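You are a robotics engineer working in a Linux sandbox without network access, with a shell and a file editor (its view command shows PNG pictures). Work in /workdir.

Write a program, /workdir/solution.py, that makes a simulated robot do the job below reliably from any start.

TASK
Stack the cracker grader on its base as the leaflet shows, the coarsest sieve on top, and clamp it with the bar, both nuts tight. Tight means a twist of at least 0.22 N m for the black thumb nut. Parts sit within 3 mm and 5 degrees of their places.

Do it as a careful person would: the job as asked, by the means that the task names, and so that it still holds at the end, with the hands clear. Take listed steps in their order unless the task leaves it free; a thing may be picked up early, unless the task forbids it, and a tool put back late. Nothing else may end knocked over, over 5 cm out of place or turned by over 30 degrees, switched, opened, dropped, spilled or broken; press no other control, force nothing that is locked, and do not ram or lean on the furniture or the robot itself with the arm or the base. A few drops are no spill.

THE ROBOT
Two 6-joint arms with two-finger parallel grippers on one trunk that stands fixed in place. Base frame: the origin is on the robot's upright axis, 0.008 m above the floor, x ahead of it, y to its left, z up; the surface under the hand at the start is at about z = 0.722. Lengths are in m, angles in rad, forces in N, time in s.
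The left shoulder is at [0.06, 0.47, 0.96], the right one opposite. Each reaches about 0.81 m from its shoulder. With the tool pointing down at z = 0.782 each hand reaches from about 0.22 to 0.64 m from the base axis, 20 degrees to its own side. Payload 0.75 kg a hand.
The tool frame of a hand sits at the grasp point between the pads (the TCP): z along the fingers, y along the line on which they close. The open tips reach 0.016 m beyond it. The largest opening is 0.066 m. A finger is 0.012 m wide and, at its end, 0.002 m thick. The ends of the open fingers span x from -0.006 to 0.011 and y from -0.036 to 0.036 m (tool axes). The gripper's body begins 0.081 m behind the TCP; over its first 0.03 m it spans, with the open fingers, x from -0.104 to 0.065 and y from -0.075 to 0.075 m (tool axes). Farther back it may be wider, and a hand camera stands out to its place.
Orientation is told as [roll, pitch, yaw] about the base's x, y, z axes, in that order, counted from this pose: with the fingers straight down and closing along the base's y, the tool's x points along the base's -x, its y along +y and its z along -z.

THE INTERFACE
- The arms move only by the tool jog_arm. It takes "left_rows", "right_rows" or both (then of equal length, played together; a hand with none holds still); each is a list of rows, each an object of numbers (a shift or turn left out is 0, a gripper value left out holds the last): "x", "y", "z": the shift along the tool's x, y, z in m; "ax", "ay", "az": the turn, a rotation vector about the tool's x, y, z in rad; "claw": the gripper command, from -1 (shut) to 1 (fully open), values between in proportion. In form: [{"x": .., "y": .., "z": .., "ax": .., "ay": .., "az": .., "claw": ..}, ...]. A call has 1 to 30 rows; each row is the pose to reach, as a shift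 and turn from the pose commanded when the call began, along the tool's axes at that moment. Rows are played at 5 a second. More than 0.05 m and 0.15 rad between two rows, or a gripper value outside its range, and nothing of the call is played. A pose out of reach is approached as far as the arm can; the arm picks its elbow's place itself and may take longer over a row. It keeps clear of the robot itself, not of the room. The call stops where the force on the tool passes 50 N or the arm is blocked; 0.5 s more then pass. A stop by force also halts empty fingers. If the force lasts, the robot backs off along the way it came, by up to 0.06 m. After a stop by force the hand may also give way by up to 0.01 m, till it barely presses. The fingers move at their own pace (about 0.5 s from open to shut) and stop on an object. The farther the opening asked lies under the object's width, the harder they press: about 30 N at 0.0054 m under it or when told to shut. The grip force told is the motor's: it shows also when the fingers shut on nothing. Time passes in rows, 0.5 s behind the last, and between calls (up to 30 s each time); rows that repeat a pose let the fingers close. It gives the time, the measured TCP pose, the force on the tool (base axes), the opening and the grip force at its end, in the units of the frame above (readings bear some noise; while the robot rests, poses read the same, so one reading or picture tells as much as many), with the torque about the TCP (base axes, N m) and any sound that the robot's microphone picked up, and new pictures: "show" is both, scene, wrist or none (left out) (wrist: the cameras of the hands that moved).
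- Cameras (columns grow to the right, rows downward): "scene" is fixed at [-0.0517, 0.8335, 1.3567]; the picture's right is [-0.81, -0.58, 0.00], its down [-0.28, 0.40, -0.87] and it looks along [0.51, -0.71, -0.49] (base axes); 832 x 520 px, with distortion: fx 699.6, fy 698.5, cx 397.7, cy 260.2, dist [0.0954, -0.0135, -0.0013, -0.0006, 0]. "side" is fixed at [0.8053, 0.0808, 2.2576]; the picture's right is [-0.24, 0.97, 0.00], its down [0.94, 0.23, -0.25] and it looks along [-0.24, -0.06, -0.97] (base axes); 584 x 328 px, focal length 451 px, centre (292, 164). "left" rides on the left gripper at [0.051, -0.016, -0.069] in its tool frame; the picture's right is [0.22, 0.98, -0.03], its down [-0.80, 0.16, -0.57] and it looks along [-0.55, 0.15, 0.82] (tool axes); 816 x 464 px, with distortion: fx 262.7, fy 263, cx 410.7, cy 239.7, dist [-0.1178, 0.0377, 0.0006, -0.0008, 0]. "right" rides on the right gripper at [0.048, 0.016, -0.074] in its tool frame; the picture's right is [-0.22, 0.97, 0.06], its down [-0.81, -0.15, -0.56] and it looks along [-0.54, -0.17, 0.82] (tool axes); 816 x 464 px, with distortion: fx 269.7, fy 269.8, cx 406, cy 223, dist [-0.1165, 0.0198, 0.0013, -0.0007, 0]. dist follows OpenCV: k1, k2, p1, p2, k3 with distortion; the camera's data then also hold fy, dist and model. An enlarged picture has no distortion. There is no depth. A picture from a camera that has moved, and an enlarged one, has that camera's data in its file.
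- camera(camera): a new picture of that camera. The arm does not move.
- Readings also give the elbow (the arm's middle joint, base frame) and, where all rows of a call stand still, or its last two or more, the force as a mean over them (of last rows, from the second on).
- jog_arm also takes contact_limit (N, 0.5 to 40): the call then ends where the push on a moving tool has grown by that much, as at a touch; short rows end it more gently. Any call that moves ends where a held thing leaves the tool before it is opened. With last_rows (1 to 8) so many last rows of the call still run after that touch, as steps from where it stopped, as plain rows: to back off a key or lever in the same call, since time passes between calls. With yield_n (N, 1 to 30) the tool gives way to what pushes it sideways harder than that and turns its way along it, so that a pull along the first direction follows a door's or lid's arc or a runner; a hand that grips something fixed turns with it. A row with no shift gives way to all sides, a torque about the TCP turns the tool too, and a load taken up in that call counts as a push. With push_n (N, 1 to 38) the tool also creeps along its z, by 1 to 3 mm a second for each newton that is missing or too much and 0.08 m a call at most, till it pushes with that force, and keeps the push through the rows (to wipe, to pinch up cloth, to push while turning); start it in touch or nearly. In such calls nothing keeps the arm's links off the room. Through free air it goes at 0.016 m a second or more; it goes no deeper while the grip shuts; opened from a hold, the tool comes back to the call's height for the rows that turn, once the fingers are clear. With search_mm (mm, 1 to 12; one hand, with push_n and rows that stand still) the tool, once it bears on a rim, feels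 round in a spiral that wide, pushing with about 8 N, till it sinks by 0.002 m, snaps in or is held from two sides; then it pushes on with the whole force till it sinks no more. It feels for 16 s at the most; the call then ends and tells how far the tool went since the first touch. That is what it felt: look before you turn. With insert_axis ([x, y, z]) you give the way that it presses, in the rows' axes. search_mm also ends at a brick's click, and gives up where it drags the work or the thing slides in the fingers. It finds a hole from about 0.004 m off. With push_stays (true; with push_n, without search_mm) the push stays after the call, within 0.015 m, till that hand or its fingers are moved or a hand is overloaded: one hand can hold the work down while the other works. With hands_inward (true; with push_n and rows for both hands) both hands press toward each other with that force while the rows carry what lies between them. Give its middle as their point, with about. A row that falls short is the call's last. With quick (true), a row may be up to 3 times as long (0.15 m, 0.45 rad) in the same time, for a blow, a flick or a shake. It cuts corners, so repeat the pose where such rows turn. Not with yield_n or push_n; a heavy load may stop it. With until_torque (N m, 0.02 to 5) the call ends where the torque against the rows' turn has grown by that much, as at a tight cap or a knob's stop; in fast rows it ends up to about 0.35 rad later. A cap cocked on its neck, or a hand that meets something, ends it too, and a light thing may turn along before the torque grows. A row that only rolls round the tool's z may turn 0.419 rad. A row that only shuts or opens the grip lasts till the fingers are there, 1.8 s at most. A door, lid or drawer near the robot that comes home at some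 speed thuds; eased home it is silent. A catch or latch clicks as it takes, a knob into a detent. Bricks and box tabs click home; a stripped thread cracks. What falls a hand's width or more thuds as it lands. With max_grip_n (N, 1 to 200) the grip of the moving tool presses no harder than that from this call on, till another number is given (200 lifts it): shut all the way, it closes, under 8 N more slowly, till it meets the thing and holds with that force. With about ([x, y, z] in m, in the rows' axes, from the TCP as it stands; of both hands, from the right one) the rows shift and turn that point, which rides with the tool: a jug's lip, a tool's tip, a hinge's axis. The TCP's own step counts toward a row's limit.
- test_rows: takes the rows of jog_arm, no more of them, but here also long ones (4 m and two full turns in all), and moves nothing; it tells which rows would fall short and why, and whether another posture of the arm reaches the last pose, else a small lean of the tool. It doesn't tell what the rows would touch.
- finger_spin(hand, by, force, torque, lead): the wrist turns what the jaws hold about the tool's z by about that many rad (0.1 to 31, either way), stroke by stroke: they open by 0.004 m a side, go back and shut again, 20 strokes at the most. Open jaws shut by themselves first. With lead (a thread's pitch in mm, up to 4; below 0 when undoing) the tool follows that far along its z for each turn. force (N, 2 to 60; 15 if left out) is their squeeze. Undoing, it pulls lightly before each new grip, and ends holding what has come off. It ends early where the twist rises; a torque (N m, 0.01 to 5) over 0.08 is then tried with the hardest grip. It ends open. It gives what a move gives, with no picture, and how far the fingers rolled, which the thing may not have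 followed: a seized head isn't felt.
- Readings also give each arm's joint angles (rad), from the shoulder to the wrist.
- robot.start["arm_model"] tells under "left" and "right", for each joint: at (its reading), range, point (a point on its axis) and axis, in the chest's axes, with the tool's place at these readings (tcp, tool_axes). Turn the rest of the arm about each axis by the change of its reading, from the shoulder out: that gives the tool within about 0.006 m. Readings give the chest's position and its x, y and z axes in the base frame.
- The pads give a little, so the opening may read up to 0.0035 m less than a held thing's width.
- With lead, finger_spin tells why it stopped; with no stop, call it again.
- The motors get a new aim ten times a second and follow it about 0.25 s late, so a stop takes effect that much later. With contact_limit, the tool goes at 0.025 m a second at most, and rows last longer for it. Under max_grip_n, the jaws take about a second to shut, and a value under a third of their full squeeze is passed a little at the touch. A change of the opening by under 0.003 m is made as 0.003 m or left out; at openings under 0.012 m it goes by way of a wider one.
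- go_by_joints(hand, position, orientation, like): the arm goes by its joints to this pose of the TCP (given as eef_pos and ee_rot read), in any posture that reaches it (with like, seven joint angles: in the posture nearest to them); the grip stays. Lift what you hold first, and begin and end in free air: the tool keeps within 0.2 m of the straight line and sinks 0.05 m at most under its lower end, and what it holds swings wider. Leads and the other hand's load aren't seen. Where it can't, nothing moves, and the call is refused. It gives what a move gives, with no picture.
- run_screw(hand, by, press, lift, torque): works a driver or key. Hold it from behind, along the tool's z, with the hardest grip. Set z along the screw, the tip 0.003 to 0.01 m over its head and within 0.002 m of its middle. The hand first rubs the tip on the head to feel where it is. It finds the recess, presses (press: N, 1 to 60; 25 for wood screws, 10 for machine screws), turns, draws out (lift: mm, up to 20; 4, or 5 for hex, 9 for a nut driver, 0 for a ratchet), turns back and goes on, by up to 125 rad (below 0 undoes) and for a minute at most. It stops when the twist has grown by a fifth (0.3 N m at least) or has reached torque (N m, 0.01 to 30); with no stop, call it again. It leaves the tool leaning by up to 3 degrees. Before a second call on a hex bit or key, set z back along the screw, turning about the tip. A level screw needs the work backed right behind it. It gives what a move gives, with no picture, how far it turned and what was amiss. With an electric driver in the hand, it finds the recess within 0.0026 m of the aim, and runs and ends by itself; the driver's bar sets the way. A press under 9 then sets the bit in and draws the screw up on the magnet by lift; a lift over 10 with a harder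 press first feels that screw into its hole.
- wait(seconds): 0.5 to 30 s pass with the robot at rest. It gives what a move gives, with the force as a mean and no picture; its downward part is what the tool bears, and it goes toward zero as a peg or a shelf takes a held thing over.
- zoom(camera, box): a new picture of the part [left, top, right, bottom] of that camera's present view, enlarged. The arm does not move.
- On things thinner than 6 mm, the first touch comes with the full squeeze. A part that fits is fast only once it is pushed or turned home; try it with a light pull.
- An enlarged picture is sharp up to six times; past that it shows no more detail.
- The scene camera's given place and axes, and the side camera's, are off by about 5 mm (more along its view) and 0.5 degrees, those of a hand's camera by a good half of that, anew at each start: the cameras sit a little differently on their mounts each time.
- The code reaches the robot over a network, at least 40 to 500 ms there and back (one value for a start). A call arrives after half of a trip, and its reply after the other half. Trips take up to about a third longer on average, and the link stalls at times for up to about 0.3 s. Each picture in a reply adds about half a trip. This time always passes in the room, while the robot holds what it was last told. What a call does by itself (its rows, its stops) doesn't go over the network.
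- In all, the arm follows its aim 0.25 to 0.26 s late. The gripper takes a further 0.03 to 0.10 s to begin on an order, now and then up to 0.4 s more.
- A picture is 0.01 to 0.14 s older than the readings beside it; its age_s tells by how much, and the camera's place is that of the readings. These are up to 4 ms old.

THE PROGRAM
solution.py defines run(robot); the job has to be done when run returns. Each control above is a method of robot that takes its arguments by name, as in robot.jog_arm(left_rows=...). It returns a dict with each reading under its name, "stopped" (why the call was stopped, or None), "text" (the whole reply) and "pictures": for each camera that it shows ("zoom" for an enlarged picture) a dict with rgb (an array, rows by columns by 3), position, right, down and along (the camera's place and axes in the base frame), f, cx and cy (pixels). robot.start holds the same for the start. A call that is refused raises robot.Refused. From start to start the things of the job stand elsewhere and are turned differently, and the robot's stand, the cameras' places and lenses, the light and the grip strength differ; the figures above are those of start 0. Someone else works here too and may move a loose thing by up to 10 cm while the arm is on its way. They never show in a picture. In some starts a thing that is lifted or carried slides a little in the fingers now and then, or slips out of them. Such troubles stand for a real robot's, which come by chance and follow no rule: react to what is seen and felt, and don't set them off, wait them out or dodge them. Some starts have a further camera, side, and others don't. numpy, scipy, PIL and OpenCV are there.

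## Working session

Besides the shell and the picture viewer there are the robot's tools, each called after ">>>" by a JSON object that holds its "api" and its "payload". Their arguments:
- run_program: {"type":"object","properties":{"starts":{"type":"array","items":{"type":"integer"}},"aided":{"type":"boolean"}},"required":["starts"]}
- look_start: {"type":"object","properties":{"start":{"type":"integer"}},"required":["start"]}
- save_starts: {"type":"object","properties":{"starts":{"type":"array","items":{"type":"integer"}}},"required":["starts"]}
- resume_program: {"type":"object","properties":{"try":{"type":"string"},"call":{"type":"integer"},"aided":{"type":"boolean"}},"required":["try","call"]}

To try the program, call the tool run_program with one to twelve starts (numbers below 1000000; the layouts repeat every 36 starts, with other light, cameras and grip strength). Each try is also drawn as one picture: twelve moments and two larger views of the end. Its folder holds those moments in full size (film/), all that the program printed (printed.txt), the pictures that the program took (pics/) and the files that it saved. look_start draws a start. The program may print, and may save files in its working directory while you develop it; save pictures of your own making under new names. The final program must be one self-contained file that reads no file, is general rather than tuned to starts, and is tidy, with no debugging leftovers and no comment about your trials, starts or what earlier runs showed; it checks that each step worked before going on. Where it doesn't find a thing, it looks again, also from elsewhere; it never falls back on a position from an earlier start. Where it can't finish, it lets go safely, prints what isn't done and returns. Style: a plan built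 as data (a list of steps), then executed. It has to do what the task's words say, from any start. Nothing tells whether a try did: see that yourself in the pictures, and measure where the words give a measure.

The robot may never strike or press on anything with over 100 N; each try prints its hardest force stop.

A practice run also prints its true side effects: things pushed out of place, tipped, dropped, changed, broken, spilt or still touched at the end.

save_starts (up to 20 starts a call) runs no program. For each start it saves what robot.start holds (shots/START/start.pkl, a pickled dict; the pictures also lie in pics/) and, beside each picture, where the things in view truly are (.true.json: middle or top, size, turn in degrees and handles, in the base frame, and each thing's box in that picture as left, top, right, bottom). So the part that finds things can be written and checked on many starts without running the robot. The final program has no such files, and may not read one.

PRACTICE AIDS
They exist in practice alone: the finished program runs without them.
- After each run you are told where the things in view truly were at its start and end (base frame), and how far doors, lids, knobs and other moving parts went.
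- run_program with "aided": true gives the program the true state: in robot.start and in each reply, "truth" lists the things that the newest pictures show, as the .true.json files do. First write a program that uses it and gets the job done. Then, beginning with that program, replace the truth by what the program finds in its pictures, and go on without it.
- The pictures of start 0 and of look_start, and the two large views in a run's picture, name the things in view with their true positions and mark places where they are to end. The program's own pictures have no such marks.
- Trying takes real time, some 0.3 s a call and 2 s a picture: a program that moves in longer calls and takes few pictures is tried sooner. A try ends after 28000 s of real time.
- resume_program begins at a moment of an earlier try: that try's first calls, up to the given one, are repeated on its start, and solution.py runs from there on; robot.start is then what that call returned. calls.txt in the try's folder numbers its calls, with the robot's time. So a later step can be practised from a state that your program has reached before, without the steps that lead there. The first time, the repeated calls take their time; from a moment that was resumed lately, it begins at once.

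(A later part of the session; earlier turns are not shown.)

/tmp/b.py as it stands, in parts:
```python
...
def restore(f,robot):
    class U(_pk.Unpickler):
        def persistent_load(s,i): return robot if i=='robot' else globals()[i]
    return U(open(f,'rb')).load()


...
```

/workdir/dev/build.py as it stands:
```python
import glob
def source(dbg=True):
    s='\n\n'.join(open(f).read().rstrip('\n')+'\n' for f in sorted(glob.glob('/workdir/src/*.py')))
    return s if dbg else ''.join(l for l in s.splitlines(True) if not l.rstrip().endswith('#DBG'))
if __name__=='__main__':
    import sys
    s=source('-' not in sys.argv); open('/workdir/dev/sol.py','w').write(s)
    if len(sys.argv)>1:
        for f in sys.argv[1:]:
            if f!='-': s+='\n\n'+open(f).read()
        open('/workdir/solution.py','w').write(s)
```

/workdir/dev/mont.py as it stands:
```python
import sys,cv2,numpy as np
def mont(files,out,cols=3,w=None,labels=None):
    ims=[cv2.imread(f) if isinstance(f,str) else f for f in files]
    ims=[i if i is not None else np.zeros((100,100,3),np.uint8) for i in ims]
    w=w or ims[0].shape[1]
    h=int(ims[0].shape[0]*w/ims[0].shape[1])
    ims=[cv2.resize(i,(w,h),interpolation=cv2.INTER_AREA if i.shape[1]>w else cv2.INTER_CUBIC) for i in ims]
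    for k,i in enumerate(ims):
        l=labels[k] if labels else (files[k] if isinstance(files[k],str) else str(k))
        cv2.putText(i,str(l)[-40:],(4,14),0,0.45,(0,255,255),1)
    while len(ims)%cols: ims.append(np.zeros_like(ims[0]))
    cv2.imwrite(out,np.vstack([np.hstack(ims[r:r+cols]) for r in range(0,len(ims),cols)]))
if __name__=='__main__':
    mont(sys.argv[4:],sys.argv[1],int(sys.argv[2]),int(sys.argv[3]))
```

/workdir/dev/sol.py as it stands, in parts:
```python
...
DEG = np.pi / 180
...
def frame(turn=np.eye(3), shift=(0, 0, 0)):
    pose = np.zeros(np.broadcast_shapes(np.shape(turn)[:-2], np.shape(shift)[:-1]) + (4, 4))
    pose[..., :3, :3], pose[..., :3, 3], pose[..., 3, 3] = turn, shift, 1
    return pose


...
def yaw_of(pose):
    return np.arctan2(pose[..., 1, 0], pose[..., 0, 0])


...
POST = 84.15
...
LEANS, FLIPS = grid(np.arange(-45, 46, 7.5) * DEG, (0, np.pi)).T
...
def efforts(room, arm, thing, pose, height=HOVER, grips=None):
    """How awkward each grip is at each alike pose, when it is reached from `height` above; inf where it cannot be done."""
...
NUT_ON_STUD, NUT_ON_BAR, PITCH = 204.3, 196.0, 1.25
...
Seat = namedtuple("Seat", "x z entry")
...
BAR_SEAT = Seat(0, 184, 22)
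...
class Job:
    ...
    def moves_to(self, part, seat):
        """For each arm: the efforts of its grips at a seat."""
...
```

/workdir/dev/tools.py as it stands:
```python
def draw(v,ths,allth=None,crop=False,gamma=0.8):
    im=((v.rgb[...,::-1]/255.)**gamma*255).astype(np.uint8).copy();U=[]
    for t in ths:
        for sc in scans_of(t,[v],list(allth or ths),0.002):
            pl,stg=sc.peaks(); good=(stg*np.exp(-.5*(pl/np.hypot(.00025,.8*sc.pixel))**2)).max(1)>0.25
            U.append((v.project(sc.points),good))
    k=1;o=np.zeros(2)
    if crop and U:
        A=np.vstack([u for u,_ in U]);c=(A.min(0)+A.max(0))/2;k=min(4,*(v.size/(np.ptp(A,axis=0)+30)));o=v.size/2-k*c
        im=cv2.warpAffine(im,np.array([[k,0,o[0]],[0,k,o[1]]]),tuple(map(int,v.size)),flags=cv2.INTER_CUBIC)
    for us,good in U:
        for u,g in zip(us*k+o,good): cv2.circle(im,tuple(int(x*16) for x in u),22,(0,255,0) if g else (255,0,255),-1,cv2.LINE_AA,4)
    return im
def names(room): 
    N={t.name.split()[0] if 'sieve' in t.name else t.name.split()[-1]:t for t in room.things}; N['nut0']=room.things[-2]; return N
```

```bash
cd /workdir && dev/lg 024_start113 | sed -n '248,281p;369,440p' | cut -c1-200; cat src/e_fit.py
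```

```text
 509 938 swing 4.89 left 8.2 open 27.7 T 0.11 [-0.26 0.11 -0.81] T(452 215 930 y93 t0)
 511 951 swing 0.00 left 8.2 open 38.7 T -0.06 [-0.22 0.1 -0.34] T(452 215 930 y93 t0)
 513 962 swing 4.20 left 4.0 open 28.2 T 0.16 [-0.39 -0.15 -0.36] T(451 215 929 y-146 t0)
 514 964 swing 4.43 left 3.8 open 27.7 T 0.14 [-0.21 0.1 -0.53] T(451 215 929 y-160 t0)
 515 966 swing 4.18 left 3.8 open 38.7 T -0.08 [-1.8 0.6 -1.1] T(451 215 929 y-160 t0)
 516 967 swing 4.43 left 3.8 open 38.7 T 0.07 [-0.9 -0.17 -0.14] T(451 215 929 y-160 t0)
 516 967 twist 0.07
 517 969 swing 4.66 left 3.5 open 27.7 T 0.09 [-0.71 0.19 0.1 ] T(452 215 929 y-173 t0)
 518 970 swing 4.89 left 3.3 open 27.7 T 0.10 [-0.4 0.42 -0.17] T(452 215 929 y174 t0)
 520 983 swing 0.00 left 3.3 open 38.7 T -0.11 [-0.11 0.41 0.05] T(452 215 929 y174 t0)
 521 984 swing 0.23 left 3.1 open 27.8 T 0.12 [-0.13 0.41 0.15] T(451 215 929 y161 t0)
 522 986 swing 0.47 left 2.8 open 27.8 T 0.06 [-0.52 0.52 0.18] T(451 215 929 y148 t0)
 523 987 swing 0.70 left 2.6 open 27.8 T 0.08 [-0.35 0.35 0.29] T(451 215 929 y134 t0)
 524 989 swing 0.94 left 2.4 open 27.8 T 0.13 [0.11 0.3 0.21] T(451 215 928 y121 t0)
 525 990 swing 1.17 left 2.1 open 27.8 T 0.09 [0.11 -0.09 0.35] T(451 215 928 y108 t0)
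 526 991 swing 1.40 left 1.9 open 27.8 T 0.10 [-0.81 0.41 0.28] T(450 215 928 y94 t0)
 527 993 swing 1.64 left 1.7 open 27.8 T 0.09 [-0.45 -0.01 0.21] T(450 215 928 y81 t0)
 528 994 swing 1.87 left 1.4 open 27.8 T 0.00 [-0.66 -0.16 0.35] T(450 215 928 y67 t0)
 529 996 swing 2.11 left 1.2 open 27.8 T 0.03 [0.28 -0.43 0.29] T(451 214 928 y54 t0)
 530 997 swing 2.34 left 1.0 open 27.8 T 0.06 [-0.05 -0.45 0.14] T(451 214 928 y40 t0)
 531 998 swing 2.57 left 0.7 open 27.8 T 0.12 [0.18 -0.26 0.18] T(451 215 928 y27 t0)
 532 1000 swing 2.81 left 0.5 open 27.8 T 0.15 [0.64 -0.12 0.16] T(452 215 928 y14 t0)
 533 1001 swing 3.04 left 0.3 open 27.8 T 0.40 [1.3 0. 0.2] T(452 215 928 y1 t0)
 534 1003 swing 2.79 left 0.3 open 38.7 T -0.03 [-0.22 0.45 0.79] T(452 215 928 y1 t0)
 535 1004 swing 3.04 left 0.3 open 38.7 T 0.04 [-0.96 0.46 0.89] T(452 215 928 y1 t0)
 535 1004 twist 0.36
 536 1006 swing 3.17 left 0.1 open 27.8 T 0.32 [-0.12 0.49 0.94] T(451 215 928 y-4 t0)
 537 1007 swing 2.92 left 0.1 open 38.7 T -0.02 [0.09 0.63 0.19] T(451 215 928 y-4 t0)
 538 1009 swing 3.17 left 0.1 open 38.7 T 0.09 [1. -0.6 -0.2] T(451 215 928 y-4 t0)
 538 1009 twist 0.23
 539 1010 swing 3.30 left 0.0 open 27.9 T 0.43 [2.1 1.2 -0. ] T(453 216 928 y-10 t0)
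 540 1012 swing 3.05 left 0.0 open 38.9 T -0.08 [0.12 0.33 -0.51] T(453 216 928 y-10 t0)
 541 1013 swing 3.30 left 0.0 open 38.9 T 0.03 [0.71 0.54 -0.69] T(453 216 928 y-10 t0)
 541 1013 twist 0.40
 672 1380 swing 1.75 left 9.2 open 28.3 T 0.23 [-3.6 -2. -1.6] T(513 64 930 y-125 t0)
 673 1384 swing 0.00 left 9.2 open 38.4 T -0.25 [0.35 -0.74 0.76] T(513 64 930 y-126 t0)
 674 1390 swing 1.75 left 7.5 open 27.7 T 0.22 [-2.7 -3.6 0.5] T(515 65 929 y131 t0)
 675 1394 swing 0.00 left 7.5 open 38.7 T -0.21 [0.11 -0.45 0.05] T(515 65 929 y131 t0)
 676 1400 swing 1.75 left 5.7 open 28.1 T 0.28 [-2.1 -1.6 -0.3] T(515 65 929 y31 t0)
 677 1405 swing 0.00 left 5.7 open 39.1 T -0.19 [-0.34 -0.27 -0.27] T(515 65 929 y31 t0)
 678 1410 swing 1.75 left 4.0 open 28.3 T 0.23 [-3.1 -0.9 -0.4] T(514 65 929 y-70 t0)
 679 1415 swing 0.00 left 4.0 open 38.4 T -0.24 [-0.59 0.12 0.81] T(514 65 929 y-70 t0)
 680 1416 swing 0.23 left 3.8 open 27.0 T 0.23 [0.6 -0.9 1.5] T(514 64 929 y-85 t0)
 681 1418 swing 0.00 left 3.8 open 38.1 T -0.19 [-0.3 1.6 -2. ] T(514 64 929 y-84 t0)
 682 1419 swing 0.23 left 3.8 open 38.1 T 0.24 [-0.6 -0.1 1.7] T(514 64 929 y-84 t0)
 682 1419 twist -0.01
 683 1421 swing 0.47 left 3.5 open 27.2 T 0.15 [-0.2 -0.9 1.5] T(515 64 929 y-98 t0)
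 684 1423 swing 0.70 left 3.3 open 27.2 T 0.04 [-0.3 -1.4 1.5] T(515 64 929 y-112 t0)
 685 1424 swing 0.94 left 3.1 open 27.2 T 0.12 [0.2 -2. 1.6] T(516 63 928 y-125 t0)
 686 1426 swing 1.17 left 2.8 open 27.2 T 0.20 [0.1 -2. 1.6] T(516 63 928 y-139 t0)
 687 1428 swing 1.40 left 2.6 open 27.2 T 0.24 [-0.4 -1.9 1.5] T(516 63 928 y-152 t0)
 688 1429 swing 1.64 left 2.4 open 27.2 T 0.28 [-0.8 -2. 1.1] T(516 63 928 y-166 t0)
 689 1433 swing 0.00 left 2.4 open 38.2 T -0.21 [0.4 0.1 -2.4] T(517 63 928 y-165 t0)
 690 1435 swing 0.23 left 2.1 open 27.3 T 0.26 [-0.7 -0.3 -2.4] T(515 64 928 y-179 t0)
 691 1437 swing 0.47 left 1.9 open 27.2 T 0.20 [-0.6 -0.3 -2.2] T(515 64 928 y168 t0)
 692 1438 swing 0.70 left 1.7 open 27.2 T 0.04 [-0.8 -0.5 -2.4] T(515 64 928 y155 t0)
 693 1440 swing 0.94 left 1.4 open 27.2 T 0.10 [-1.8 -0.3 -2.2] T(515 64 928 y141 t0)
 694 1442 swing 1.17 left 1.2 open 27.2 T 0.24 [-1.8 -0.2 -2. ] T(515 64 928 y128 t0)
 695 1444 swing 1.40 left 1.0 open 27.2 T 0.46 [-1.9 -0.2 -2.2] T(515 64 928 y115 t0)
 696 1445 swing 1.15 left 1.0 open 38.2 T -0.26 [1.2 0.6 0.9] T(515 64 928 y115 t0)
 697 1447 swing 1.40 left 1.0 open 38.2 T 0.22 [-0.8 -0.2 -2. ] T(515 64 928 y115 t0)
 697 1447 twist 0.24
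 698 1448 swing 1.56 left 0.8 open 27.2 T 0.55 [-0.5 -0.4 -2. ] T(516 64 928 y107 t0)
 699 1450 swing 1.31 left 0.8 open 38.2 T -0.24 [1.5 -0. 0.6] T(516 64 928 y106 t0)
 700 1452 swing 1.56 left 0.8 open 38.2 T 0.29 [-0.48 0.6 -0.21] T(516 64 928 y106 t0)
 700 1452 twist 0.26
 701 1453 swing 1.72 left 0.6 open 27.2 T 0.71 [-0.24 0.25 -0.67] T(516 64 928 y98 t0)
 702 1455 swing 1.47 left 0.6 open 38.2 T -0.22 [-0.55 -0.54 -0.02] T(516 64 928 y98 t0)
 703 1456 swing 1.72 left 0.6 open 38.2 T 0.34 [0.4 1.5 -0.8] T(516 64 928 y98 t0)
 703 1456 twist 0.37
 704 1461 swing 0.00 left 0.6 open 38.2 T -0.21 [-1.5 -0.9 -0.4] T(516 64 928 y98 t0)
 705 1461 rec base 1 [0.4 -0.3 0. -0. -0. -7.9] out 0.32 match 0.67 pale
 706 1462 swing 0.12 left 0.5 open 27.7 T 0.62 [-1.6 0. -0.1] T(516 64 928 y91 t0)
 707 1464 swing 0.00 left 0.5 open 38.7 T -0.27 [-0.7 -0.9 1.2] T(516 64 928 y91 t0)
 708 1465 swing 0.12 left 0.5 open 38.7 T 0.22 [-0.5 0.5 -1.1] T(516 64 928 y91 t0)
 708 1465 twist 0.40
 718 1488 rec base 3 [0.5 0.9 0.3 3.1 -0.6 -21.8] out 0.05 match 0.35 pale
 718 1488 rec base 3 [22.1 4.5 -0.6 -1.5 -2.3 -133. ] out 0.24 match 0.72 pale
 718 1488 base [510. 142.6 728.1] [0.08 0.01] 105.2 0.9699 T(506 144 832 y-83 t0 s0.968) p(-0.5 -0.0|0 1) m(-0.8 0.4|-1 1) f(-0.8 0.6|-1 1) c(-0.4 0.4|0 1) l(-0.2 -0.3|0 0) b(0.6 -0.7|0 -1)
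 718 1488 gauge nut 0.35 base [0.7 -0.2 0. -5.2] miss [-6.7 -0.9 -0. 1. -12.4] TM(0 1 -0.3 t0)
 718 1488 gauge nut 0.48 base [0.4 -0.3 0. -5.4] miss [-8.6 -1.4 0.1 -0.4 -0.9] TM(0 1 -0.3 t0)
Trouble at 'tighten the second nut': the nut and the base are not seen where they should be
 731 1520 rec nut 3 [-12.2 -1.4 0.3 1.3 7.4 -0.1] out 0.10 match 0.94 black
 739 1546 rec base 3 [-0.1 -0.3 -0.1 -2.1 0.3 1.1] out 0.27 match 0.72 pale
 739 1546 base [509.9 142.3 728. ] [0.1 0.13] 105.3 0.9699 T(506 144 832 y-83 t0 s0.968) p(-0.5 0.1|0 1) m(-0.8 0.4|-1 1) f(-0.9 0.7|-1 1) c(-0.4 0.4|0 1) l(-0.2 -0.3|0 0) b(0.7 -0.8|0 -1)
 739 1546 take nut left effort 0.79 lean 30
 743 1559 rec nut 1 [0.19 0.22 0.38 0. 0. 0. ] out 0.39 match 0.87 black
 746 1562 rec nut 1 [-0.16 -0.04 -0.02 0. 0. 0. ] out 0.38 match 0.93 black
 749 1564 around nut [-0.3 -0.4 1. -5.9 12.1 1.7]
 750 1565 shut 27.2
 752 1567 rec nut 1 [-2.8 0.8 1.9 -1.6 -2.9 0. ] out 0.22 match 0.65 black
 754 1571 rec nut 1 [-0.19 -0.21 -0.27 -0.8 -0.8 0. ] out 0.28 match 0.63 black
 762 1594 gauge nut 0.38 base [-0.9 1.7 0.1 -4. ] miss [4. -3.6 5.3 -52. -47.3] TM(-6 7 -2.3 t5)
 762 1594 gauge nut 0.40 base [-0.8 1.6 0.1 -4.3] miss [4.1 -3.8 5.3 -59.7 -49.5] TM(-6 7 -2.3 t5)
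Trouble at 'tighten the second nut': the nut and the base are not seen where they should be
 775 1632 rec base 3 [-1.6 -3. -1.1 -21.6 -0.6 -28.9] out 0.01 match 0.32 pale
 775 1632 rec base 3 [-0.4 -15.2 -0.8 -30.3 -1.2 -38. ] out 0.07 match 0.35 pale
 [call 778 jog_arm ['stopped: stopped in row 25 (left hand): the force on the tool passed its limit at 50 N (the readings are from after the stop); the commanded pose is now the measured one', 'stops 
 [call 779 go_by_joints ['stops so far: 1, the hardest at 50 N'] ]
Trouble at 'tighten the second nut': the left arm stopped: stopped in row 25 (left hand): the force on the tool passed its limit at 50 N (the readings are from after the stop); the commanded pose is n
 [call 780 jog_arm ['stops so far: 1, the hardest at 50 N'] ]
 [call 781 jog_arm ['stops so far: 1, the hardest at 50 N'] ]
 [call 782 jog_arm ['stops so far: 1, the hardest at 50 N'] ]
 [call 783 jog_arm ['stops so far: 1, the hardest at 50 N'] ]
 [call 785 jog_arm ['stops so far: 1, the hardest at 50 N'] ]
 [call 786 jog_arm ['stops so far: 1, the hardest at 50 N'] ]
# ---------------------------------------------------------------- fitting shapes to pictures

class Scan:
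    """A picture's contrast on short lines across the edges of a thing, where it is believed to be.

    `strength[i, j]` is for point i, at `(j - STEPS) * step` across its edge, measured at the thing.
    """
    STEPS = 20

    def __init__(self, view, thing, things, reach):
        self.view, self.thing = view, thing
        eye = view.pose[:3, 3]
        points, directions = thing.edges(eye)
        shown = view.sees(points, things, thing)
        self.points, directions = points[shown], directions[shown]
        self.normals = unit(np.cross(self.points - eye, directions))
        if len(self.points) < 6:
            self.points = self.points[:0]
            return
        pixels = view.project(self.points)
        along = unit(view.project(self.points + 1e-4 * directions) - pixels)
        across = along[:, ::-1] * [1, -1]
        across = across * np.sum(across * (view.project(self.points + 1e-4 * self.normals) - pixels), 1)[:, None] / 1e-4
        self.pixel = 1 / np.median(norm(across))
        self.step = max(reach / self.STEPS, self.pixel / 2)
        blur = max(0.7, 0.7 * self.step / self.pixel)
        spots = (pixels[:, None] + across[:, None] * self.step * np.arange(-self.STEPS - 1, self.STEPS + 2)[:, None])
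        picture = view.blurred(round(blur, 1))
        colours = np.mean([cv2.remap(picture, (spots + 2 * blur * k * along[:, None]).astype(np.float32), None,
                                     cv2.INTER_LINEAR, borderMode=cv2.BORDER_REPLICATE) for k in range(-2, 3)], 0)
        change = norm(colours[:, 2:] - colours[:, :-2]) * np.hypot(blur, 0.9) * self.pixel / self.step
        self.contrast = change / np.sqrt(0.3 + colours[:, 1:-1].mean(2) / 150)
        self.strength = self.contrast ** 2 / (self.contrast ** 2 + 12 * self.contrast + 40)

    def slope(self, origin):
        """How the points move across their edges with a shift, a turn about `origin` and growth from it."""
        arrows = self.points - origin
        return np.c_[self.normals, np.cross(arrows, self.normals), np.sum(arrows * self.normals, 1)]

    def peaks(self):
        """For each point the places of its five sharpest edges, and their strengths."""
        before, here, after = self.contrast[:, :-2], self.contrast[:, 1:-1], self.contrast[:, 2:]
        strength = self.strength[:, 1:-1] * (here >= before) * (here > after)
        between = np.clip(0.5 * (after - before) / np.maximum(2 * here - before - after, 1e-6), -0.5, 0.5)
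        best = np.argsort(-strength, 1)[:, :5]
        return (best + 1 - self.STEPS + np.take_along_axis(between, best, 1)) * self.step, np.take_along_axis(strength, best, 1)


def scans_of(thing, views, things, reach):
    things = things if thing in things else things + [thing]
    return [scan for view in views if len((scan := Scan(view, thing, things, reach)).points)]


def riders_on(carrier, things):
    return [thing for thing in things if thing.carrier is carrier]


def remember(things):
    """Gives a function that puts the things back where they are now believed to be."""
    states = [(thing.own, thing.scale) for thing in things]

    def undo():
        for thing, state in zip(things, states):
            thing.own, thing.scale = state
    return undo


def search(thing, doubt, views, things):
    """Move a thing to the pose, within about twice `doubt`, at which its edges stand out most; gives by how much."""
    random = np.random.default_rng(0)
    doubt = doubt * thing.shape.freedom
    reach = 2.2 * np.hypot(max(doubt[:3]), max(doubt[3:]) * thing.radius) + 1.5 * MM
    scans = [scan for part in [thing] + riders_on(thing, things) for scan in scans_of(part, views, things, reach)]
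    origin = thing.at(Z * thing.shape.face / MM)
    best = np.zeros((1, 7))
    for spread in (1.0, 0.4, 0.16, 0.06):
        tried = best[random.integers(len(best), size=1200)] + spread * random.normal(size=(1200, 7)) * (doubt > 0)
        tried = np.vstack([best, tried])
        score = -0.006 * norm(tried) ** 2
        for scan in scans:
            width = max(0.1 * reach * spread, 0.35 * MM) / scan.step
            table = ndimage.gaussian_filter1d(ndimage.maximum_filter1d(scan.strength, 2 * int(width) + 1), width)
            table = np.pad(table - table.mean(1, keepdims=True), ((0, 0), (1, 1))) / sum(len(s.points) for s in scans)
            column = (tried * doubt) @ scan.slope(origin).T / scan.step + scan.STEPS + 1.5
            score += table[np.arange(len(table)), np.clip(column, 0, table.shape[1] - 1).astype(int)].sum(1)
        best = tried[np.argsort(-score)[:25]]
    change = best[0] * doubt
    place = origin + change[:3] + rot(change[3:6]) @ (thing.place - origin) * (1 + change[6])
    thing.pose, thing.scale = frame(rot(change[3:6]) @ thing.pose[:3, :3], place), thing.scale * (1 + change[6])
    return score.max()


def refine(doubts, views, things, view_doubt=VIEW_DOUBT, widths=(1.5 * MM, 0.7 * MM, 0.3 * MM)):
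    """Fit the poses of some things to the edges in the pictures, allowing for errors in the cameras' poses.

    `doubts` gives for each thing how far it may shift, turn and grow; what rides on it goes along, with some play.
    Gives the share of a thing's visible edges that were found, for the thing and the level direction in which it is least.
    """
    count = len(doubts)
    doubts = doubts | {rider: doubt_of(0.6 * MM, turn=0.005) * (rider.shape is not NUT)
                       for thing in doubts for rider in riders_on(thing, things)}
    movers = list(doubts)
    spans = np.concatenate([doubts[thing] * thing.shape.freedom for thing in movers] + [view_doubt] * len(views))
    state = np.zeros(len(spans))
    undo = remember(movers)
    originals, views = views, [copy.copy(view) for view in views]
    for width in widths:
        rows = []
        for thing in movers:
            for scan in scans_of(thing, views, things, 4 * width):
                slope = np.zeros((len(scan.points), len(state)))
                for mover in doubts.keys() & {thing, thing.carrier}:
                    slope[:, 7 * movers.index(mover):][:, :7] = scan.slope(mover.place)
                slope[:, 7 * len(movers) + 6 * views.index(scan.view):][:, :6] = -scan.slope(scan.view.pose[:3, 3])[:, :6]
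                rows.append((slope, *scan.peaks(), np.full((len(slope), 1), scan.pixel)))
        if not rows:
            return 0
        normals, places, strength, pixel = map(np.vstack, zip(*rows))
        slope = normals * spans
        places = places + (slope @ state)[:, None]
        for looser in (1.6, 1.3, 1, 1, 1, 1):
            miss = places - (slope @ state)[:, None]
            pull = strength * np.exp(-0.5 * (miss / (looser * np.hypot(width, 0.8 * pixel))) ** 2)
            weight = pull.max(1) / (0.8 * pixel[:, 0] + 0.3 * MM) ** 2
            miss = np.sum(miss * pull ** 2, 1) / (np.sum(pull ** 2, 1) + 1e-12)
            state = state + np.linalg.solve(slope.T @ (slope * weight[:, None]) + np.eye(len(state)),
                                            slope.T @ (weight * miss) - state)
        changes, errors = np.split(state * spans, [7 * len(movers)])
        undo()
        for thing, change in zip(movers[::-1], changes.reshape(-1, 7)[::-1]):
            thing.pose, thing.scale = nudged(thing.pose, change[:6]), thing.scale * (1 + change[6])
        for view, original, error in zip(views, originals, errors.reshape(-1, 6)):
            view.pose = nudged(original.pose, error)
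    DRAW(views,movers,things)#DBG
    found = np.minimum(1, pull.max(1, keepdims=True) / 0.4)
    return min(linalg.eigvalsh(level.T @ (level * found), level.T @ level + 0.2 * np.eye(2))[0]
               for level in (normals[:, 7 * index:][:, :2] for index in range(count)))


def doubt_of(aside=0.0, up=0.0, tilt=0.0, turn=0.0, size=0.0):
    return np.array([aside, aside, up, tilt, tilt, turn, size])
```

```bash
cd /workdir && ls runs/024_start113 | grep -v "^d0[0-6]" | tr '\n' ' '; sed -n '772,780p' runs/024_start113/calls.txt | cut -c1-200
```

```text
calls.txt d0705_089.jpg d0718_090.jpg d0718_091.jpg d0718_092.jpg d0718_093.jpg d0731_094.jpg d0739_095.jpg d0743_096.jpg d0746_097.jpg d0752_098.jpg d0754_099.jpg d0762_100.jpg d0762_101.jpg d0775_102.jpg d0775_103.jpg d0790_104.jpg d0790_105.jpg d0806_106.jpg d0806_107.jpg film film.png leaflet.png log.txt notes.pkl pics printed.txt rec.pkl rough150.png rough361.png rough556.png solution.py step10.pkl step11.pkl step12.pkl step13.pkl step14.pkl step3.pkl step4.pkl step5.pkl step6.pkl step7.pkl step8.pkl step9.pkl 772 1620.9 s zoom
773 1628.1 s jog_arm
774 1632.1 s jog_arm
775 1632.2 s zoom
776 1641.1 s jog_arm
777 1642.1 s jog_arm
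778 1647.6 s jog_arm
779 1648.4 s go_by_joints
780 1649.2 s jog_arm
```

```bash
cd /workdir && dev/lg 024_start76 | sed -n '/^STEP 11/,$p' | cut -c1-190 | grep -v -E " (near|down|swing) " | head -70; echo; dev/lg 024_start153 | sed -n '/^STEP 10/,$p' | cut -c1-190 | head -14; cat dev/replay.py dev/rec.py dev/dbg.py; cat dev/t15.py
```

```text
STEP 11 start the first nut 315 548 cpu 112
 320 562 relay? direct 3.62 best 2.37 [0.34 -0.04 0.74]
 320 562 take nut right effort 0.56 lean 8
 323 574 rec nut 1 [0.67 0.55 -0.41 0. 0. 0. ] out 0.49 match 0.93 black
 326 578 rec nut 1 [0.16 0.1 0.29 0. 0. 0. ] out 0.41 match 0.96 black
 326 578 around nut [-0.2 0.1 0.3 1.7 1.7 1.2]
 327 579 shut 27.7
 329 581 rec nut 1 [0.7 0.4 0.2 1. -1.9 0. ] out 0.44 match 0.93 black
 332 590 rec nut 1 [-0.08 -0.36 0.18 0.27 -0.13 -0. ] out 0.37 match 0.79 black
 334 593 lower 6 [0.4 0.4 5.1 3.5 -2.7 -3. ]
 335 594 lower 1 [-0.2 0.7 1. 1.5 1.8 -2.6]
 336 596 lower -4 [2.2 1.1 -3.3 5.3 -10.2 3.1]
 337 597 lower -9 [1.7 0.8 -7.1 4.2 -6.3 4.4]
 338 598 lower -14 [2.9 3.4 -7.2 12.6 -11.3 1. ]
 344 606 rec nut 2 [0.5 0.8 -2. 0.4 -2.4 0. ] out 0.48 match 0.93 black
 344 606 found nut [343.3 -40.7 731.5] 0.0 T(342 -40 735 y-51 t0)
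Trouble at 'start the first nut': no hand can bring the nut to its place
 358 640 rec nut 3 [-1.2 1.9 -5.1 33.4 -12.2 -0.3] out 0.37 match 0.90 black
 358 640 found nut [342. -41.2 732.4] 0.0 T(342 -40 735 y-51 t0)
 362 647 relay? direct 3.89 best 2.96 [0.34 -0.1 0.74]
 362 647 take nut right effort 0.98 lean 8
 366 664 rec nut 1 [1. 0.3 0.2 0. 0. 0. ] out 0.48 match 0.96 black
 372 671 rec nut 1 [-0.04 -0.07 0.25 0. 0. 0. ] out 0.38 match 0.97 black
 375 674 around nut [-0.2 -0.6 0. -12.1 5.2 -1.4]
 376 676 shut 27.7
 378 677 rec nut 1 [0.4 0.8 0.3 -1.1 0.5 -0. ] out 0.36 match 0.81 black
 380 681 rec nut 1 [0.72 -0.45 0.48 -0.74 -0.25 -0. ] out 0.44 match 0.95 black
 383 685 lower 6 [0.4 -0.6 5.6 -1.6 2. 0.6]
 384 686 lower 1 [0.3 0.4 1.2 -0.2 -3. 1.4]
 385 688 lower -4 [0.2 0.2 -3.9 2.9 0.4 -5.7]
 386 689 lower -9 [0.2 -0.4 -7.4 -1.8 -1.8 2.9]
 387 690 lower -14 [0.8 2.2 -7.5 7.7 -4.1 0.2]
 393 698 rec nut 2 [-0.9 1. -0.8 -6.5 -1. -0. ] out 0.48 match 0.91 black
 393 698 found nut [339.9 -101.4 732.2] 0.0 T(339 -101 735 y-10 t0)
Trouble at 'start the first nut': no hand can bring the nut to its place
 406 727 rec nut 3 [-0.5 1.6 -5.1 48.6 -31.5 -0.1] out 0.38 match 0.90 black
 406 727 found nut [339. -102.4 732.4] 0.0 T(339 -101 735 y-10 t0)
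 410 734 relay? direct 4.03 best 2.79 [0.34 -0.01 0.74]
 410 734 take nut right effort 1.03 lean 8
 415 756 rec nut 1 [0.85 0.62 0.21 0. 0. 0. ] out 0.46 match 0.85 black
 418 760 rec nut 1 [0.19 -0.1 0.27 0. 0. 0. ] out 0.42 match 0.94 black
 418 760 around nut [0. 0.1 -0. 4.8 1.7 1. ]
 419 761 shut 28.2
 421 763 rec nut 1 [0. 0.5 0.3 -0.5 -2. -0. ] out 0.46 match 0.96 black
 423 767 rec nut 1 [0.2 -0.1 -0.1 -0.9 1. -0. ] out 0.38 match 0.84 black
 427 772 lower 6 [-1.7 -2.3 4.2 -11.6 8.3 -1. ]
 428 773 lower 1 [-1.4 -1.3 -0.2 -2.3 3.7 6.1]
 429 774 lower -4 [-1.7 -1.6 -5.5 -5.8 7.7 5.2]
 430 776 lower -9 [-1. -0.2 -7.4 -3.1 6.2 7.1]
 431 777 lower -14 [0.9 2.3 -7.4 9.5 -3.6 3.8]
 437 784 rec nut 2 [-0. -0.1 -1.1 -4.2 -1.9 -0. ] out 0.47 match 0.95 black
 437 784 found nut [340.7 -12.7 732.1] 0.0 T(339 -12 735 y-60 t0)
Trouble at 'start the first nut': no hand can bring the nut to its place
 450 810 rec nut 3 [0.9 0. -5.4 33.2 -11.8 -0.3] out 0.41 match 0.91 black
 450 810 found nut [339.5 -13. 732.2] 0.0 T(339 -12 735 y-60 t0)
 454 818 relay? direct inf best 3.01 [0.34 -0.07 0.74]
 454 818 take nut right effort 1.12 lean 8
 458 835 rec nut 1 [1.2 0.1 0.2 0. 0. 0. ] out 0.47 match 0.99 black
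 461 838 rec nut 1 [-0.01 0.13 0.43 0. 0. 0. ] out 0.37 match 0.97 black
 462 839 around nut [-0.2 0.2 -1.3 -2.3 1.2 0.9]
 463 841 shut 28.2
 465 843 rec nut 1 [0.2 -0.4 1. 0.2 -2.9 0. ] out 0.38 match 0.85 black
 467 845 rec nut 1 [0.3 -0. -0.9 0.5 -1.1 0. ] out 0.37 match 0.87 black
 469 848 lower 6 [-1.5 2.1 6.8 9.7 5.9 -2.6]
 470 849 lower 1 [-0.2 1.7 2.4 10.3 4.9 -4. ]
 471 850 lower -4 [0. 1. -2.1 4.9 -0.3 2.4]
 472 851 lower -9 [0.1 1.1 -7.5 3.1 0.7 2. ]
 473 853 lower -14 [2.3 3.2 -7.8 13.6 -11.5 -1.2]
 479 860 rec nut 2 [-0.4 0.1 -1.2 -2.7 -5. 0. ] out 0.47 match 0.93 black
 479 860 found nut [341.7 -71.6 731.7] 0.0 T(340 -71 735 y-70 t0)

STEP 10 lay the bar over the studs 323 473 cpu 112
 330 499 relay? direct inf best inf None
Trouble at 'lay the bar over the studs': no hand can bring the bar to its place
 344 533 rec bar 3 [-0.8 1. -2.3 -3.1 60.6 -1.2] out 0.45 match 0.91 pale
 344 533 found bar [507.8 -267.8 738. ] 0.0 T(508 -265 746 y-83 t0)
 348 540 relay? direct inf best inf None
Trouble at 'lay the bar over the studs': no hand can bring the bar to its place
 361 570 rec bar 3 [-0.6 -0. -2.3 -2.2 60.5 -1.7] out 0.45 match 0.92 pale
 361 570 found bar [507.9 -267.8 738. ] 0.0 T(508 -265 746 y-83 t0)
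 365 577 relay? direct inf best inf None
Trouble at 'lay the bar over the studs': no hand can bring the bar to its place
 378 606 rec bar 3 [-0.3 -0. -2.4 0.8 40.1 -2.3] out 0.46 match 0.88 pale
 378 606 found bar [508. -267.8 737.9] 0.0 T(508 -265 746 y-83 t0)
 382 614 relay? direct inf best inf None
import pickle,glob,cv2,numpy as np,os,sys
np.set_printoptions(precision=2,suppress=True,linewidth=220)
def load(run,pics=True):
    d=run if os.path.isdir(run) else glob.glob(f'/workdir/runs/{run}*')[0]
    f=open(d+'/rec.pkl','rb'); start=pickle.load(f); calls=[]
    while True:
        try: calls.append(pickle.load(f))
        except Exception: break
    files=sorted([x for x in glob.glob(d+'/pics/*.png')],key=lambda x:int(os.path.basename(x).split('_')[0]))
    P=[p for c in calls if not isinstance(c[2],str) for p in c[2]['pictures'].values()]
    files=[x for x in files if not os.path.basename(x).startswith('000_')]
    files=files[-len(P):] if len(files)>len(P)+1 else files
    for p,x in zip(P,files):
        p['file']=x
        if pics: p['rgb']=cv2.imread(x)[...,::-1].copy()
    return start,calls
class Replay:
    class Refused(Exception): pass
    def __init__(s,run):
        s.start,s.calls=load(run,False); s.n=0; s.truth=s.start.get('truth'); s.last=s.start
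    def __getattr__(s,name):
        def call(**kw):
            if s.n>=len(s.calls): raise SystemExit('replay ended')
            n,k,r=s.calls[s.n]; s.n+=1
            if n!=name: raise SystemExit(f'replay diverged at {s.n}: {n} vs {name}')
            if isinstance(r,str): raise s.Refused(r)
            r=dict(r); r['pictures']={c:dict(p,rgb=cv2.imread(p['file'])[...,::-1].copy()) for c,p in r['pictures'].items()}
            if 'truth' in r: s.truth=r['truth']
            if 'time' in r: s.last=r
            return r
        return call
    def true(s,name): return [(t['centre'],t['yaw'],t['tilt']) for t in s.truth or [] if name in t['name'] and 'yaw' in t]
# ---- development harness
import pickle as _pk, time as _time, sys as _sys, traceback as _tb
np.set_printoptions(precision=2,suppress=True,linewidth=220)
class Recorder:
    def __init__(s,robot,start=None):
        s._r=robot; s.start=start or robot.start; s.Refused=robot.Refused; s.f=open('rec.pkl','wb'); s.n=0; s.truth=robot.start.get('truth'); s.last=robot.start
        _pk.dump(s.start,s.f)
    def __getattr__(s,name):
        def call(**kw):
            try: r=getattr(s._r,name)(**kw)
            except s.Refused as e:
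                _pk.dump((name,kw,str(e)),s.f); raise
            s.n+=1
            d=dict(r); d['pictures']={k:{a:b for a,b in p.items() if a!='rgb'} for k,p in (r.get('pictures') or {}).items()}
            _pk.dump((name,kw,d),s.f); s.f.flush()
            if 'truth' in r: s.truth=r['truth']
            if 'time' in r: s.last=r
            odd=[k+': '+str(r[k]) for k in r if name not in('zoom','camera') and not k.startswith(('left','right','chest','time','text','truth','pictures')) and (r[k] or k!='stopped')]
            if odd: print('   [call',s.n,name,odd,']')
            return r
        return call
    def true(s,name): return [(t['centre'],t['yaw'],t['tilt']) for t in s.truth or [] if name in t['name'] and 'yaw' in t]
def harness(f):
    def run(robot):
        old=_sys.stdout; _sys.stdout=open('log.txt','w',1); t=_time.time()
        try: f(robot)
        except Exception: _tb.print_exc(file=_sys.stdout); print('EXC',file=old)
        print('real time',_time.time()-t,'cpu',_time.process_time())
        _sys.stdout=old
    return run
SH={'grader base':BASE,'crumb pan':PAN,'medium sieve':SIEVE,'fine sieve':SIEVE,'coarse sieve':SIEVE,'grader lid':LID,'clamp bar':BAR,'black thumb nut':NUT}
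def true_room(arms,truth):
    b=[t for t in truth if t['name']=='grader base'][0]; sc=(sum(b['size'])/0.556)
    room=Room(arms,b['foot_top_z'][0]+0.008)
    for t in truth:
        if t['name'] in SH:
            sh=SH[t['name']]; room.things.append(Thing(t['name'],sh,frame(about(Z,t['yaw']*DEG),[*t['centre'][:2],(t['centre'][2]+sum(t['foot_top_z']))/3-sh.height*sc/2]),sc))
    return room
import types as _types
class _P(_pk.Pickler):
    def persistent_id(s,o):
        if isinstance(o,Recorder) or type(o).__name__=='Replay': return 'robot'
        if isinstance(o,type) and globals().get(o.__name__) is o and o.__name__ not in('Rotation',): return o.__name__
        if isinstance(o,Shape):
            for k,v in globals().items():
                if v is o and k.isupper(): return k
def save(o,f): _P(open(f,'wb')).dump(o)
def restore(f,robot):
    class U(_pk.Unpickler):
        def persistent_load(s,i): return robot if i=='robot' else globals()[i]
    return U(open(f,'rb')).load()
_R=[None]; _DN=[0]
def LOG(*a):
    r=_R[0]; s=' '.join(np.array2string(x,precision=1,separator=' ',sign='-') if isinstance(x,np.ndarray) and abs(x).max()>1.001 else str(x) for x in a)
    print(' ',r.n if r else 0,round(r.last['time']) if r else 0,' '.join(s.split()).replace('[ ','['))
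def TRUE(t):
    r=_R[0]
    if not r or not r.truth: return ''
    key={'base':'grader base'}.get(t.name,t.name); c=[x for x in r.truth if key in x['name'] and 'yaw' in x]
    if not c: return 'T?'
    x=min(c,key=lambda x:norm(np.array(x['centre'])-t.place)); return 'T(%d %d %d y%d t%d%s)'%(*np.round(np.array(x['centre'])*1000),x['yaw'],x['tilt'],' s%.3f'%(sum(x['size'])/.556) if t.name=='base' else '')
def DRAW(views,movers,things):
    if len(views)>4: return
    _DN[0]+=1; ims=[cv2.resize(draw(v,movers,things),(816,460)) for v in views]
    cv2.imwrite(f'd{_R[0].n:04d}_{_DN[0]:03d}.jpg',np.hstack(ims),[1,85])
def _steps(job,robot,first):
    for i in range(first,len(PLAN)):
        print('STEP',i,PLAN[i].words,robot.n,round(robot.last['time']),'cpu',round(_time.process_time()))
        if i>=3:
            sv=job.survey; job.survey=[]; save(job,f'step{i}.pkl'); job.survey=sv
        if not carry_out(PLAN[i],job,robot): print('GAVE UP'); break
    else: print('DONE',robot.n,round(robot.last['time']))
    carry_out(WITHDRAWAL,job,robot)
RESUME=None
@harness
def run(robot):
    if RESUME:
        d=f'/workdir/runs/{RESUME[0]}/'; _R[0]=robot=Recorder(robot,_pk.load(open(d+'rec.pkl','rb'))); robot.n=RESUME[2]
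        _steps(restore(d+f'step{RESUME[1]}.pkl',robot),robot,RESUME[1])
    else:
        _R[0]=robot=Recorder(robot); _steps(Job(robot),robot,0)
def NOTE(*a):
    with open('notes.pkl','ab') as f: _pk.dump((_R[0].n,)+a,f)
def _true(t):
    r=_R[0]; key={'base':'grader base'}.get(t.name,t.name); c=[x for x in r.truth or [] if key in x['name'] and 'yaw' in x and 'mailer' not in x['name']]
    return min(c,key=lambda x:norm(np.array(x['centre'])-t.place)) if c else None
def MISS(part,base,seat):
    p,b=_true(part),_true(base)
    if not(p and b): return ''
    s=sum(b['size'])/.556; h=heading(np.array(b['yaw']*DEG)); h=h*np.sign(h@base.pose[:3,0])
    return 'TM(%.0f %.0f %.1f t%d)'%(*((np.array(p['centre'])-b['centre'])*1000-h*seat.x*s-Z*(seat.z+part.shape.height*500-103)*s),p['tilt'])
def STACK(job):
    b=_true(job.base); o=''
    for t in job.layers+[job.bar]:
        if t.carrier is job.base:
            p=_true(t); o+=' %s(%.1f %.1f'%(t.name[0],*(job.base.pose[:2,:2]@t.own[:2,3]*1000))+('|%.0f %.0f)'%tuple((np.array(p['centre'])-b['centre'])[:2]*1000) if p and b else ')')
    return o
from off import *
def best_run(room,a,t,seat):
    G,lean=grips_on(t); e=efforts(room,a,t,seat,.01); Q=a.ik(alike(t,seat)@G[:,None]); out={}
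    for g in range(len(G)):
        ok=np.isfinite(e[g])&np.roll(np.isfinite(e[g]),-1)&(abs(np.roll(Q[g],-1,0)-Q[g]).max(1)<.5)
        l,n=ndimage.label(np.r_[ok,ok]); r=max([0]+[np.sum(l==i+1) for i in range(n)])*10
        k=round(abs(lean[g])/DEG); out[k]=max(out.get(k,0),r)
    k=max(out,key=lambda k:out[k]-k*.3); return f'{k:2d}/{out[k]:3d}'
for s in range(int(sys.argv[1]),36,2):
    try: room=shot_room(s)
    except IndexError: print(s,'no base'); continue
    b=names(room)['base']; out=[]
    for t in room.things:
        if t is b: continue
        z={PAN:45.7,SIEVE:129.7 if 'coarse' in t.name else 73.7,LID:157.7,BAR:184,NUT:204}[t.shape]; r=''
        for a in room.arms:
            G,lean=grips_on(t); e0=efforts(room,a,t,t.pose,.04).min(1)
            e1=efforts(room,a,t,raised(b.pose,z*MM*b.scale),.03).min(1) if t.shape is not NUT else 0
            c=(e0+e1+1.5*lean**2)
            if np.isfinite(c.min()): r+=a.name[0].upper()+('%d'%abs(lean[c.argmin()]/DEG))+('!' if c.min()>2 else '')
        out.append(t.name.replace('black thumb ','').replace('grader ','').replace('clamp ','').replace('crumb ','')[:3]+':'+(r or '----'))
    n=Thing('n',NUT,None,b.scale)
    P=[[best_run(room,a,n,frame(b.pose[:3,:3],b.at([x,0,196]))) for a in room.arms] for x in(85,-85)]
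    print('%2d'%s,b.place[:2],P,' '.join(sorted(out)),flush=True)
```

```bash
cd /workdir && cat > dev/t21.py <<'E'
from off import *
job=restore('/workdir/runs/024_start76/step11.pkl',None)
print('table',job.room.table,[ (t.name,t.place*1000) for t in job.things]); print([ (a.shoulder,a.limits.T) for a in job.arms])
seat=Seat(POST,NUT_ON_STUD,1.7); nut=job.nuts[0]
goal,puts=job.moves_to(nut,seat); print(goal[:3,3])
L=job.arms[0]
print('lean',LEANS/DEG); print('put',puts[L].min(1)); print('putR',puts[job.arms[1]].min(1))
for z in (.7395,.7355,.732):
    print(z,efforts(job.room,L,nut,frame(shift=[.342,-.041,z])).min(1))
job=restore('/workdir/runs/024_start153/step10.pkl',None)
print('table',job.room.table,[ (t.name,t.place*1000,round(yaw_of(t.pose)/DEG)) for t in job.things])
goal,puts=job.moves_to(job.bar,BAR_SEAT)
for a in job.arms: print(a.name,'put',puts[a].min(1),'take',efforts(job.room,a,job.bar,job.bar.pose).min(1))
E
python3 dev/t21.py; python3 dev/mont.py /tmp/m.png 2 700 runs/024_start76/rough320.png runs/024_start153/rough330.png shots/4/pics/*scene.png shots/9/pics/*scene.png
```

```text
table 0.7365563345387849 [('base', array([511.27, -54.81, 735.44])), ('lid', array([510.29, -53.84, 889.02])), ('coarse sieve', array([511.14, -53.73, 861.72])), ('medium sieve', array([511.55, -53.7 , 807.13])), ('fine sieve', array([511.23, -53.55, 834.42])), ('pan', array([511.93, -54.33, 779.82])), ('bar', array([510.3 , -53.58, 914.52])), ('nut', array([ 426.18, -386.59,  743.05])), ('nut', array([ 352.41, -150.6 ,  733.69]))]
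[(array([0.06, 0.47, 0.96]), array([[-2.93, -1.5 ,  0.38, -2.93,  0.3 , -2.93],
       [ 2.93,  1.3 ,  2.79,  2.93,  2.08,  2.93]])), (array([ 0.06, -0.47,  0.96]), array([[-2.93, -1.5 ,  0.38, -2.93,  0.3 , -2.93],
       [ 2.93,  1.3 ,  2.79,  2.93,  2.08,  2.93]]))]
[0.55 0.01 0.93]
lean [-45.  -45.  -37.5 -37.5 -30.  -30.  -22.5 -22.5 -15.  -15.   -7.5  -7.5   0.    0.    7.5   7.5  15.   15.   22.5  22.5  30.   30.   37.5  37.5  45.   45. ]
put [0.49  inf 0.78  inf  inf  inf  inf  inf  inf  inf  inf  inf  inf  inf  inf  inf  inf  inf  inf  inf  inf  inf  inf 0.78  inf 0.49]
putR [0.75  inf  inf  inf  inf  inf  inf  inf  inf  inf  inf  inf  inf  inf  inf  inf  inf  inf  inf  inf  inf  inf  inf  inf  inf 0.75]
0.7395 [0.53 1.99 0.33 0.54 0.26 0.32 0.17 0.2  0.26 0.27 0.46 0.42 0.71 0.71 0.42 0.46 0.27 0.26 0.2  0.17 0.32 0.26 0.54 0.33 1.99 0.53]
0.7355 [1.71  inf 1.1  1.82 0.69 1.17 0.41 0.7  0.42 0.55 0.58 0.59 0.85 0.85 0.59 0.58 0.55 0.42 0.7  0.41 1.17 0.69 1.82 1.1   inf 1.71]
0.732 [ inf  inf  inf  inf 1.99  inf 1.5  2.07 1.36 1.69 1.46 1.58  inf  inf 1.58 1.46 1.69 1.36 2.07 1.5   inf 1.99  inf  inf  inf  inf]
table 0.7313014163232385 [('base', array([483.93,  34.43, 729.94]), 104), ('lid', array([485.56,  33.87, 878.77]), 46), ('coarse sieve', array([485.21,  34.51, 852.32]), 74), ('medium sieve', array([483.52,  34.51, 799.41]), 94), ('fine sieve', array([484.51,  34.87, 825.86]), 74), ('pan', array([482.83,  34.21, 772.96]), 105), ('bar', array([ 507.87, -266.86,  737.87]), 96), ('nut', array([ 567.27, -295.86,  736.46]), 0), ('nut', array([ 465.36, -125.13,  737.02]), 0)]
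left put [1.18 0.17 0.18 0.08 0.07 0.06 0.24 0.16  inf 0.75  inf  inf  inf  inf  inf  inf 0.75  inf 0.16 0.24 0.06 0.07 0.08 0.18 0.17 1.18] take [inf inf inf inf inf inf inf inf inf inf inf inf inf inf inf inf inf inf inf inf inf inf inf inf inf inf]
right put [inf inf inf inf inf inf inf inf inf inf inf inf inf inf inf inf inf inf inf inf inf inf inf inf inf inf] take [0.35 1.26 0.23 0.28 0.18 0.19 0.14 0.14 0.11 0.11 0.09 0.09 0.08 0.08 0.09 0.09 0.11 0.11 0.14 0.14 0.19 0.18 0.28 0.23 1.26 0.35]
```

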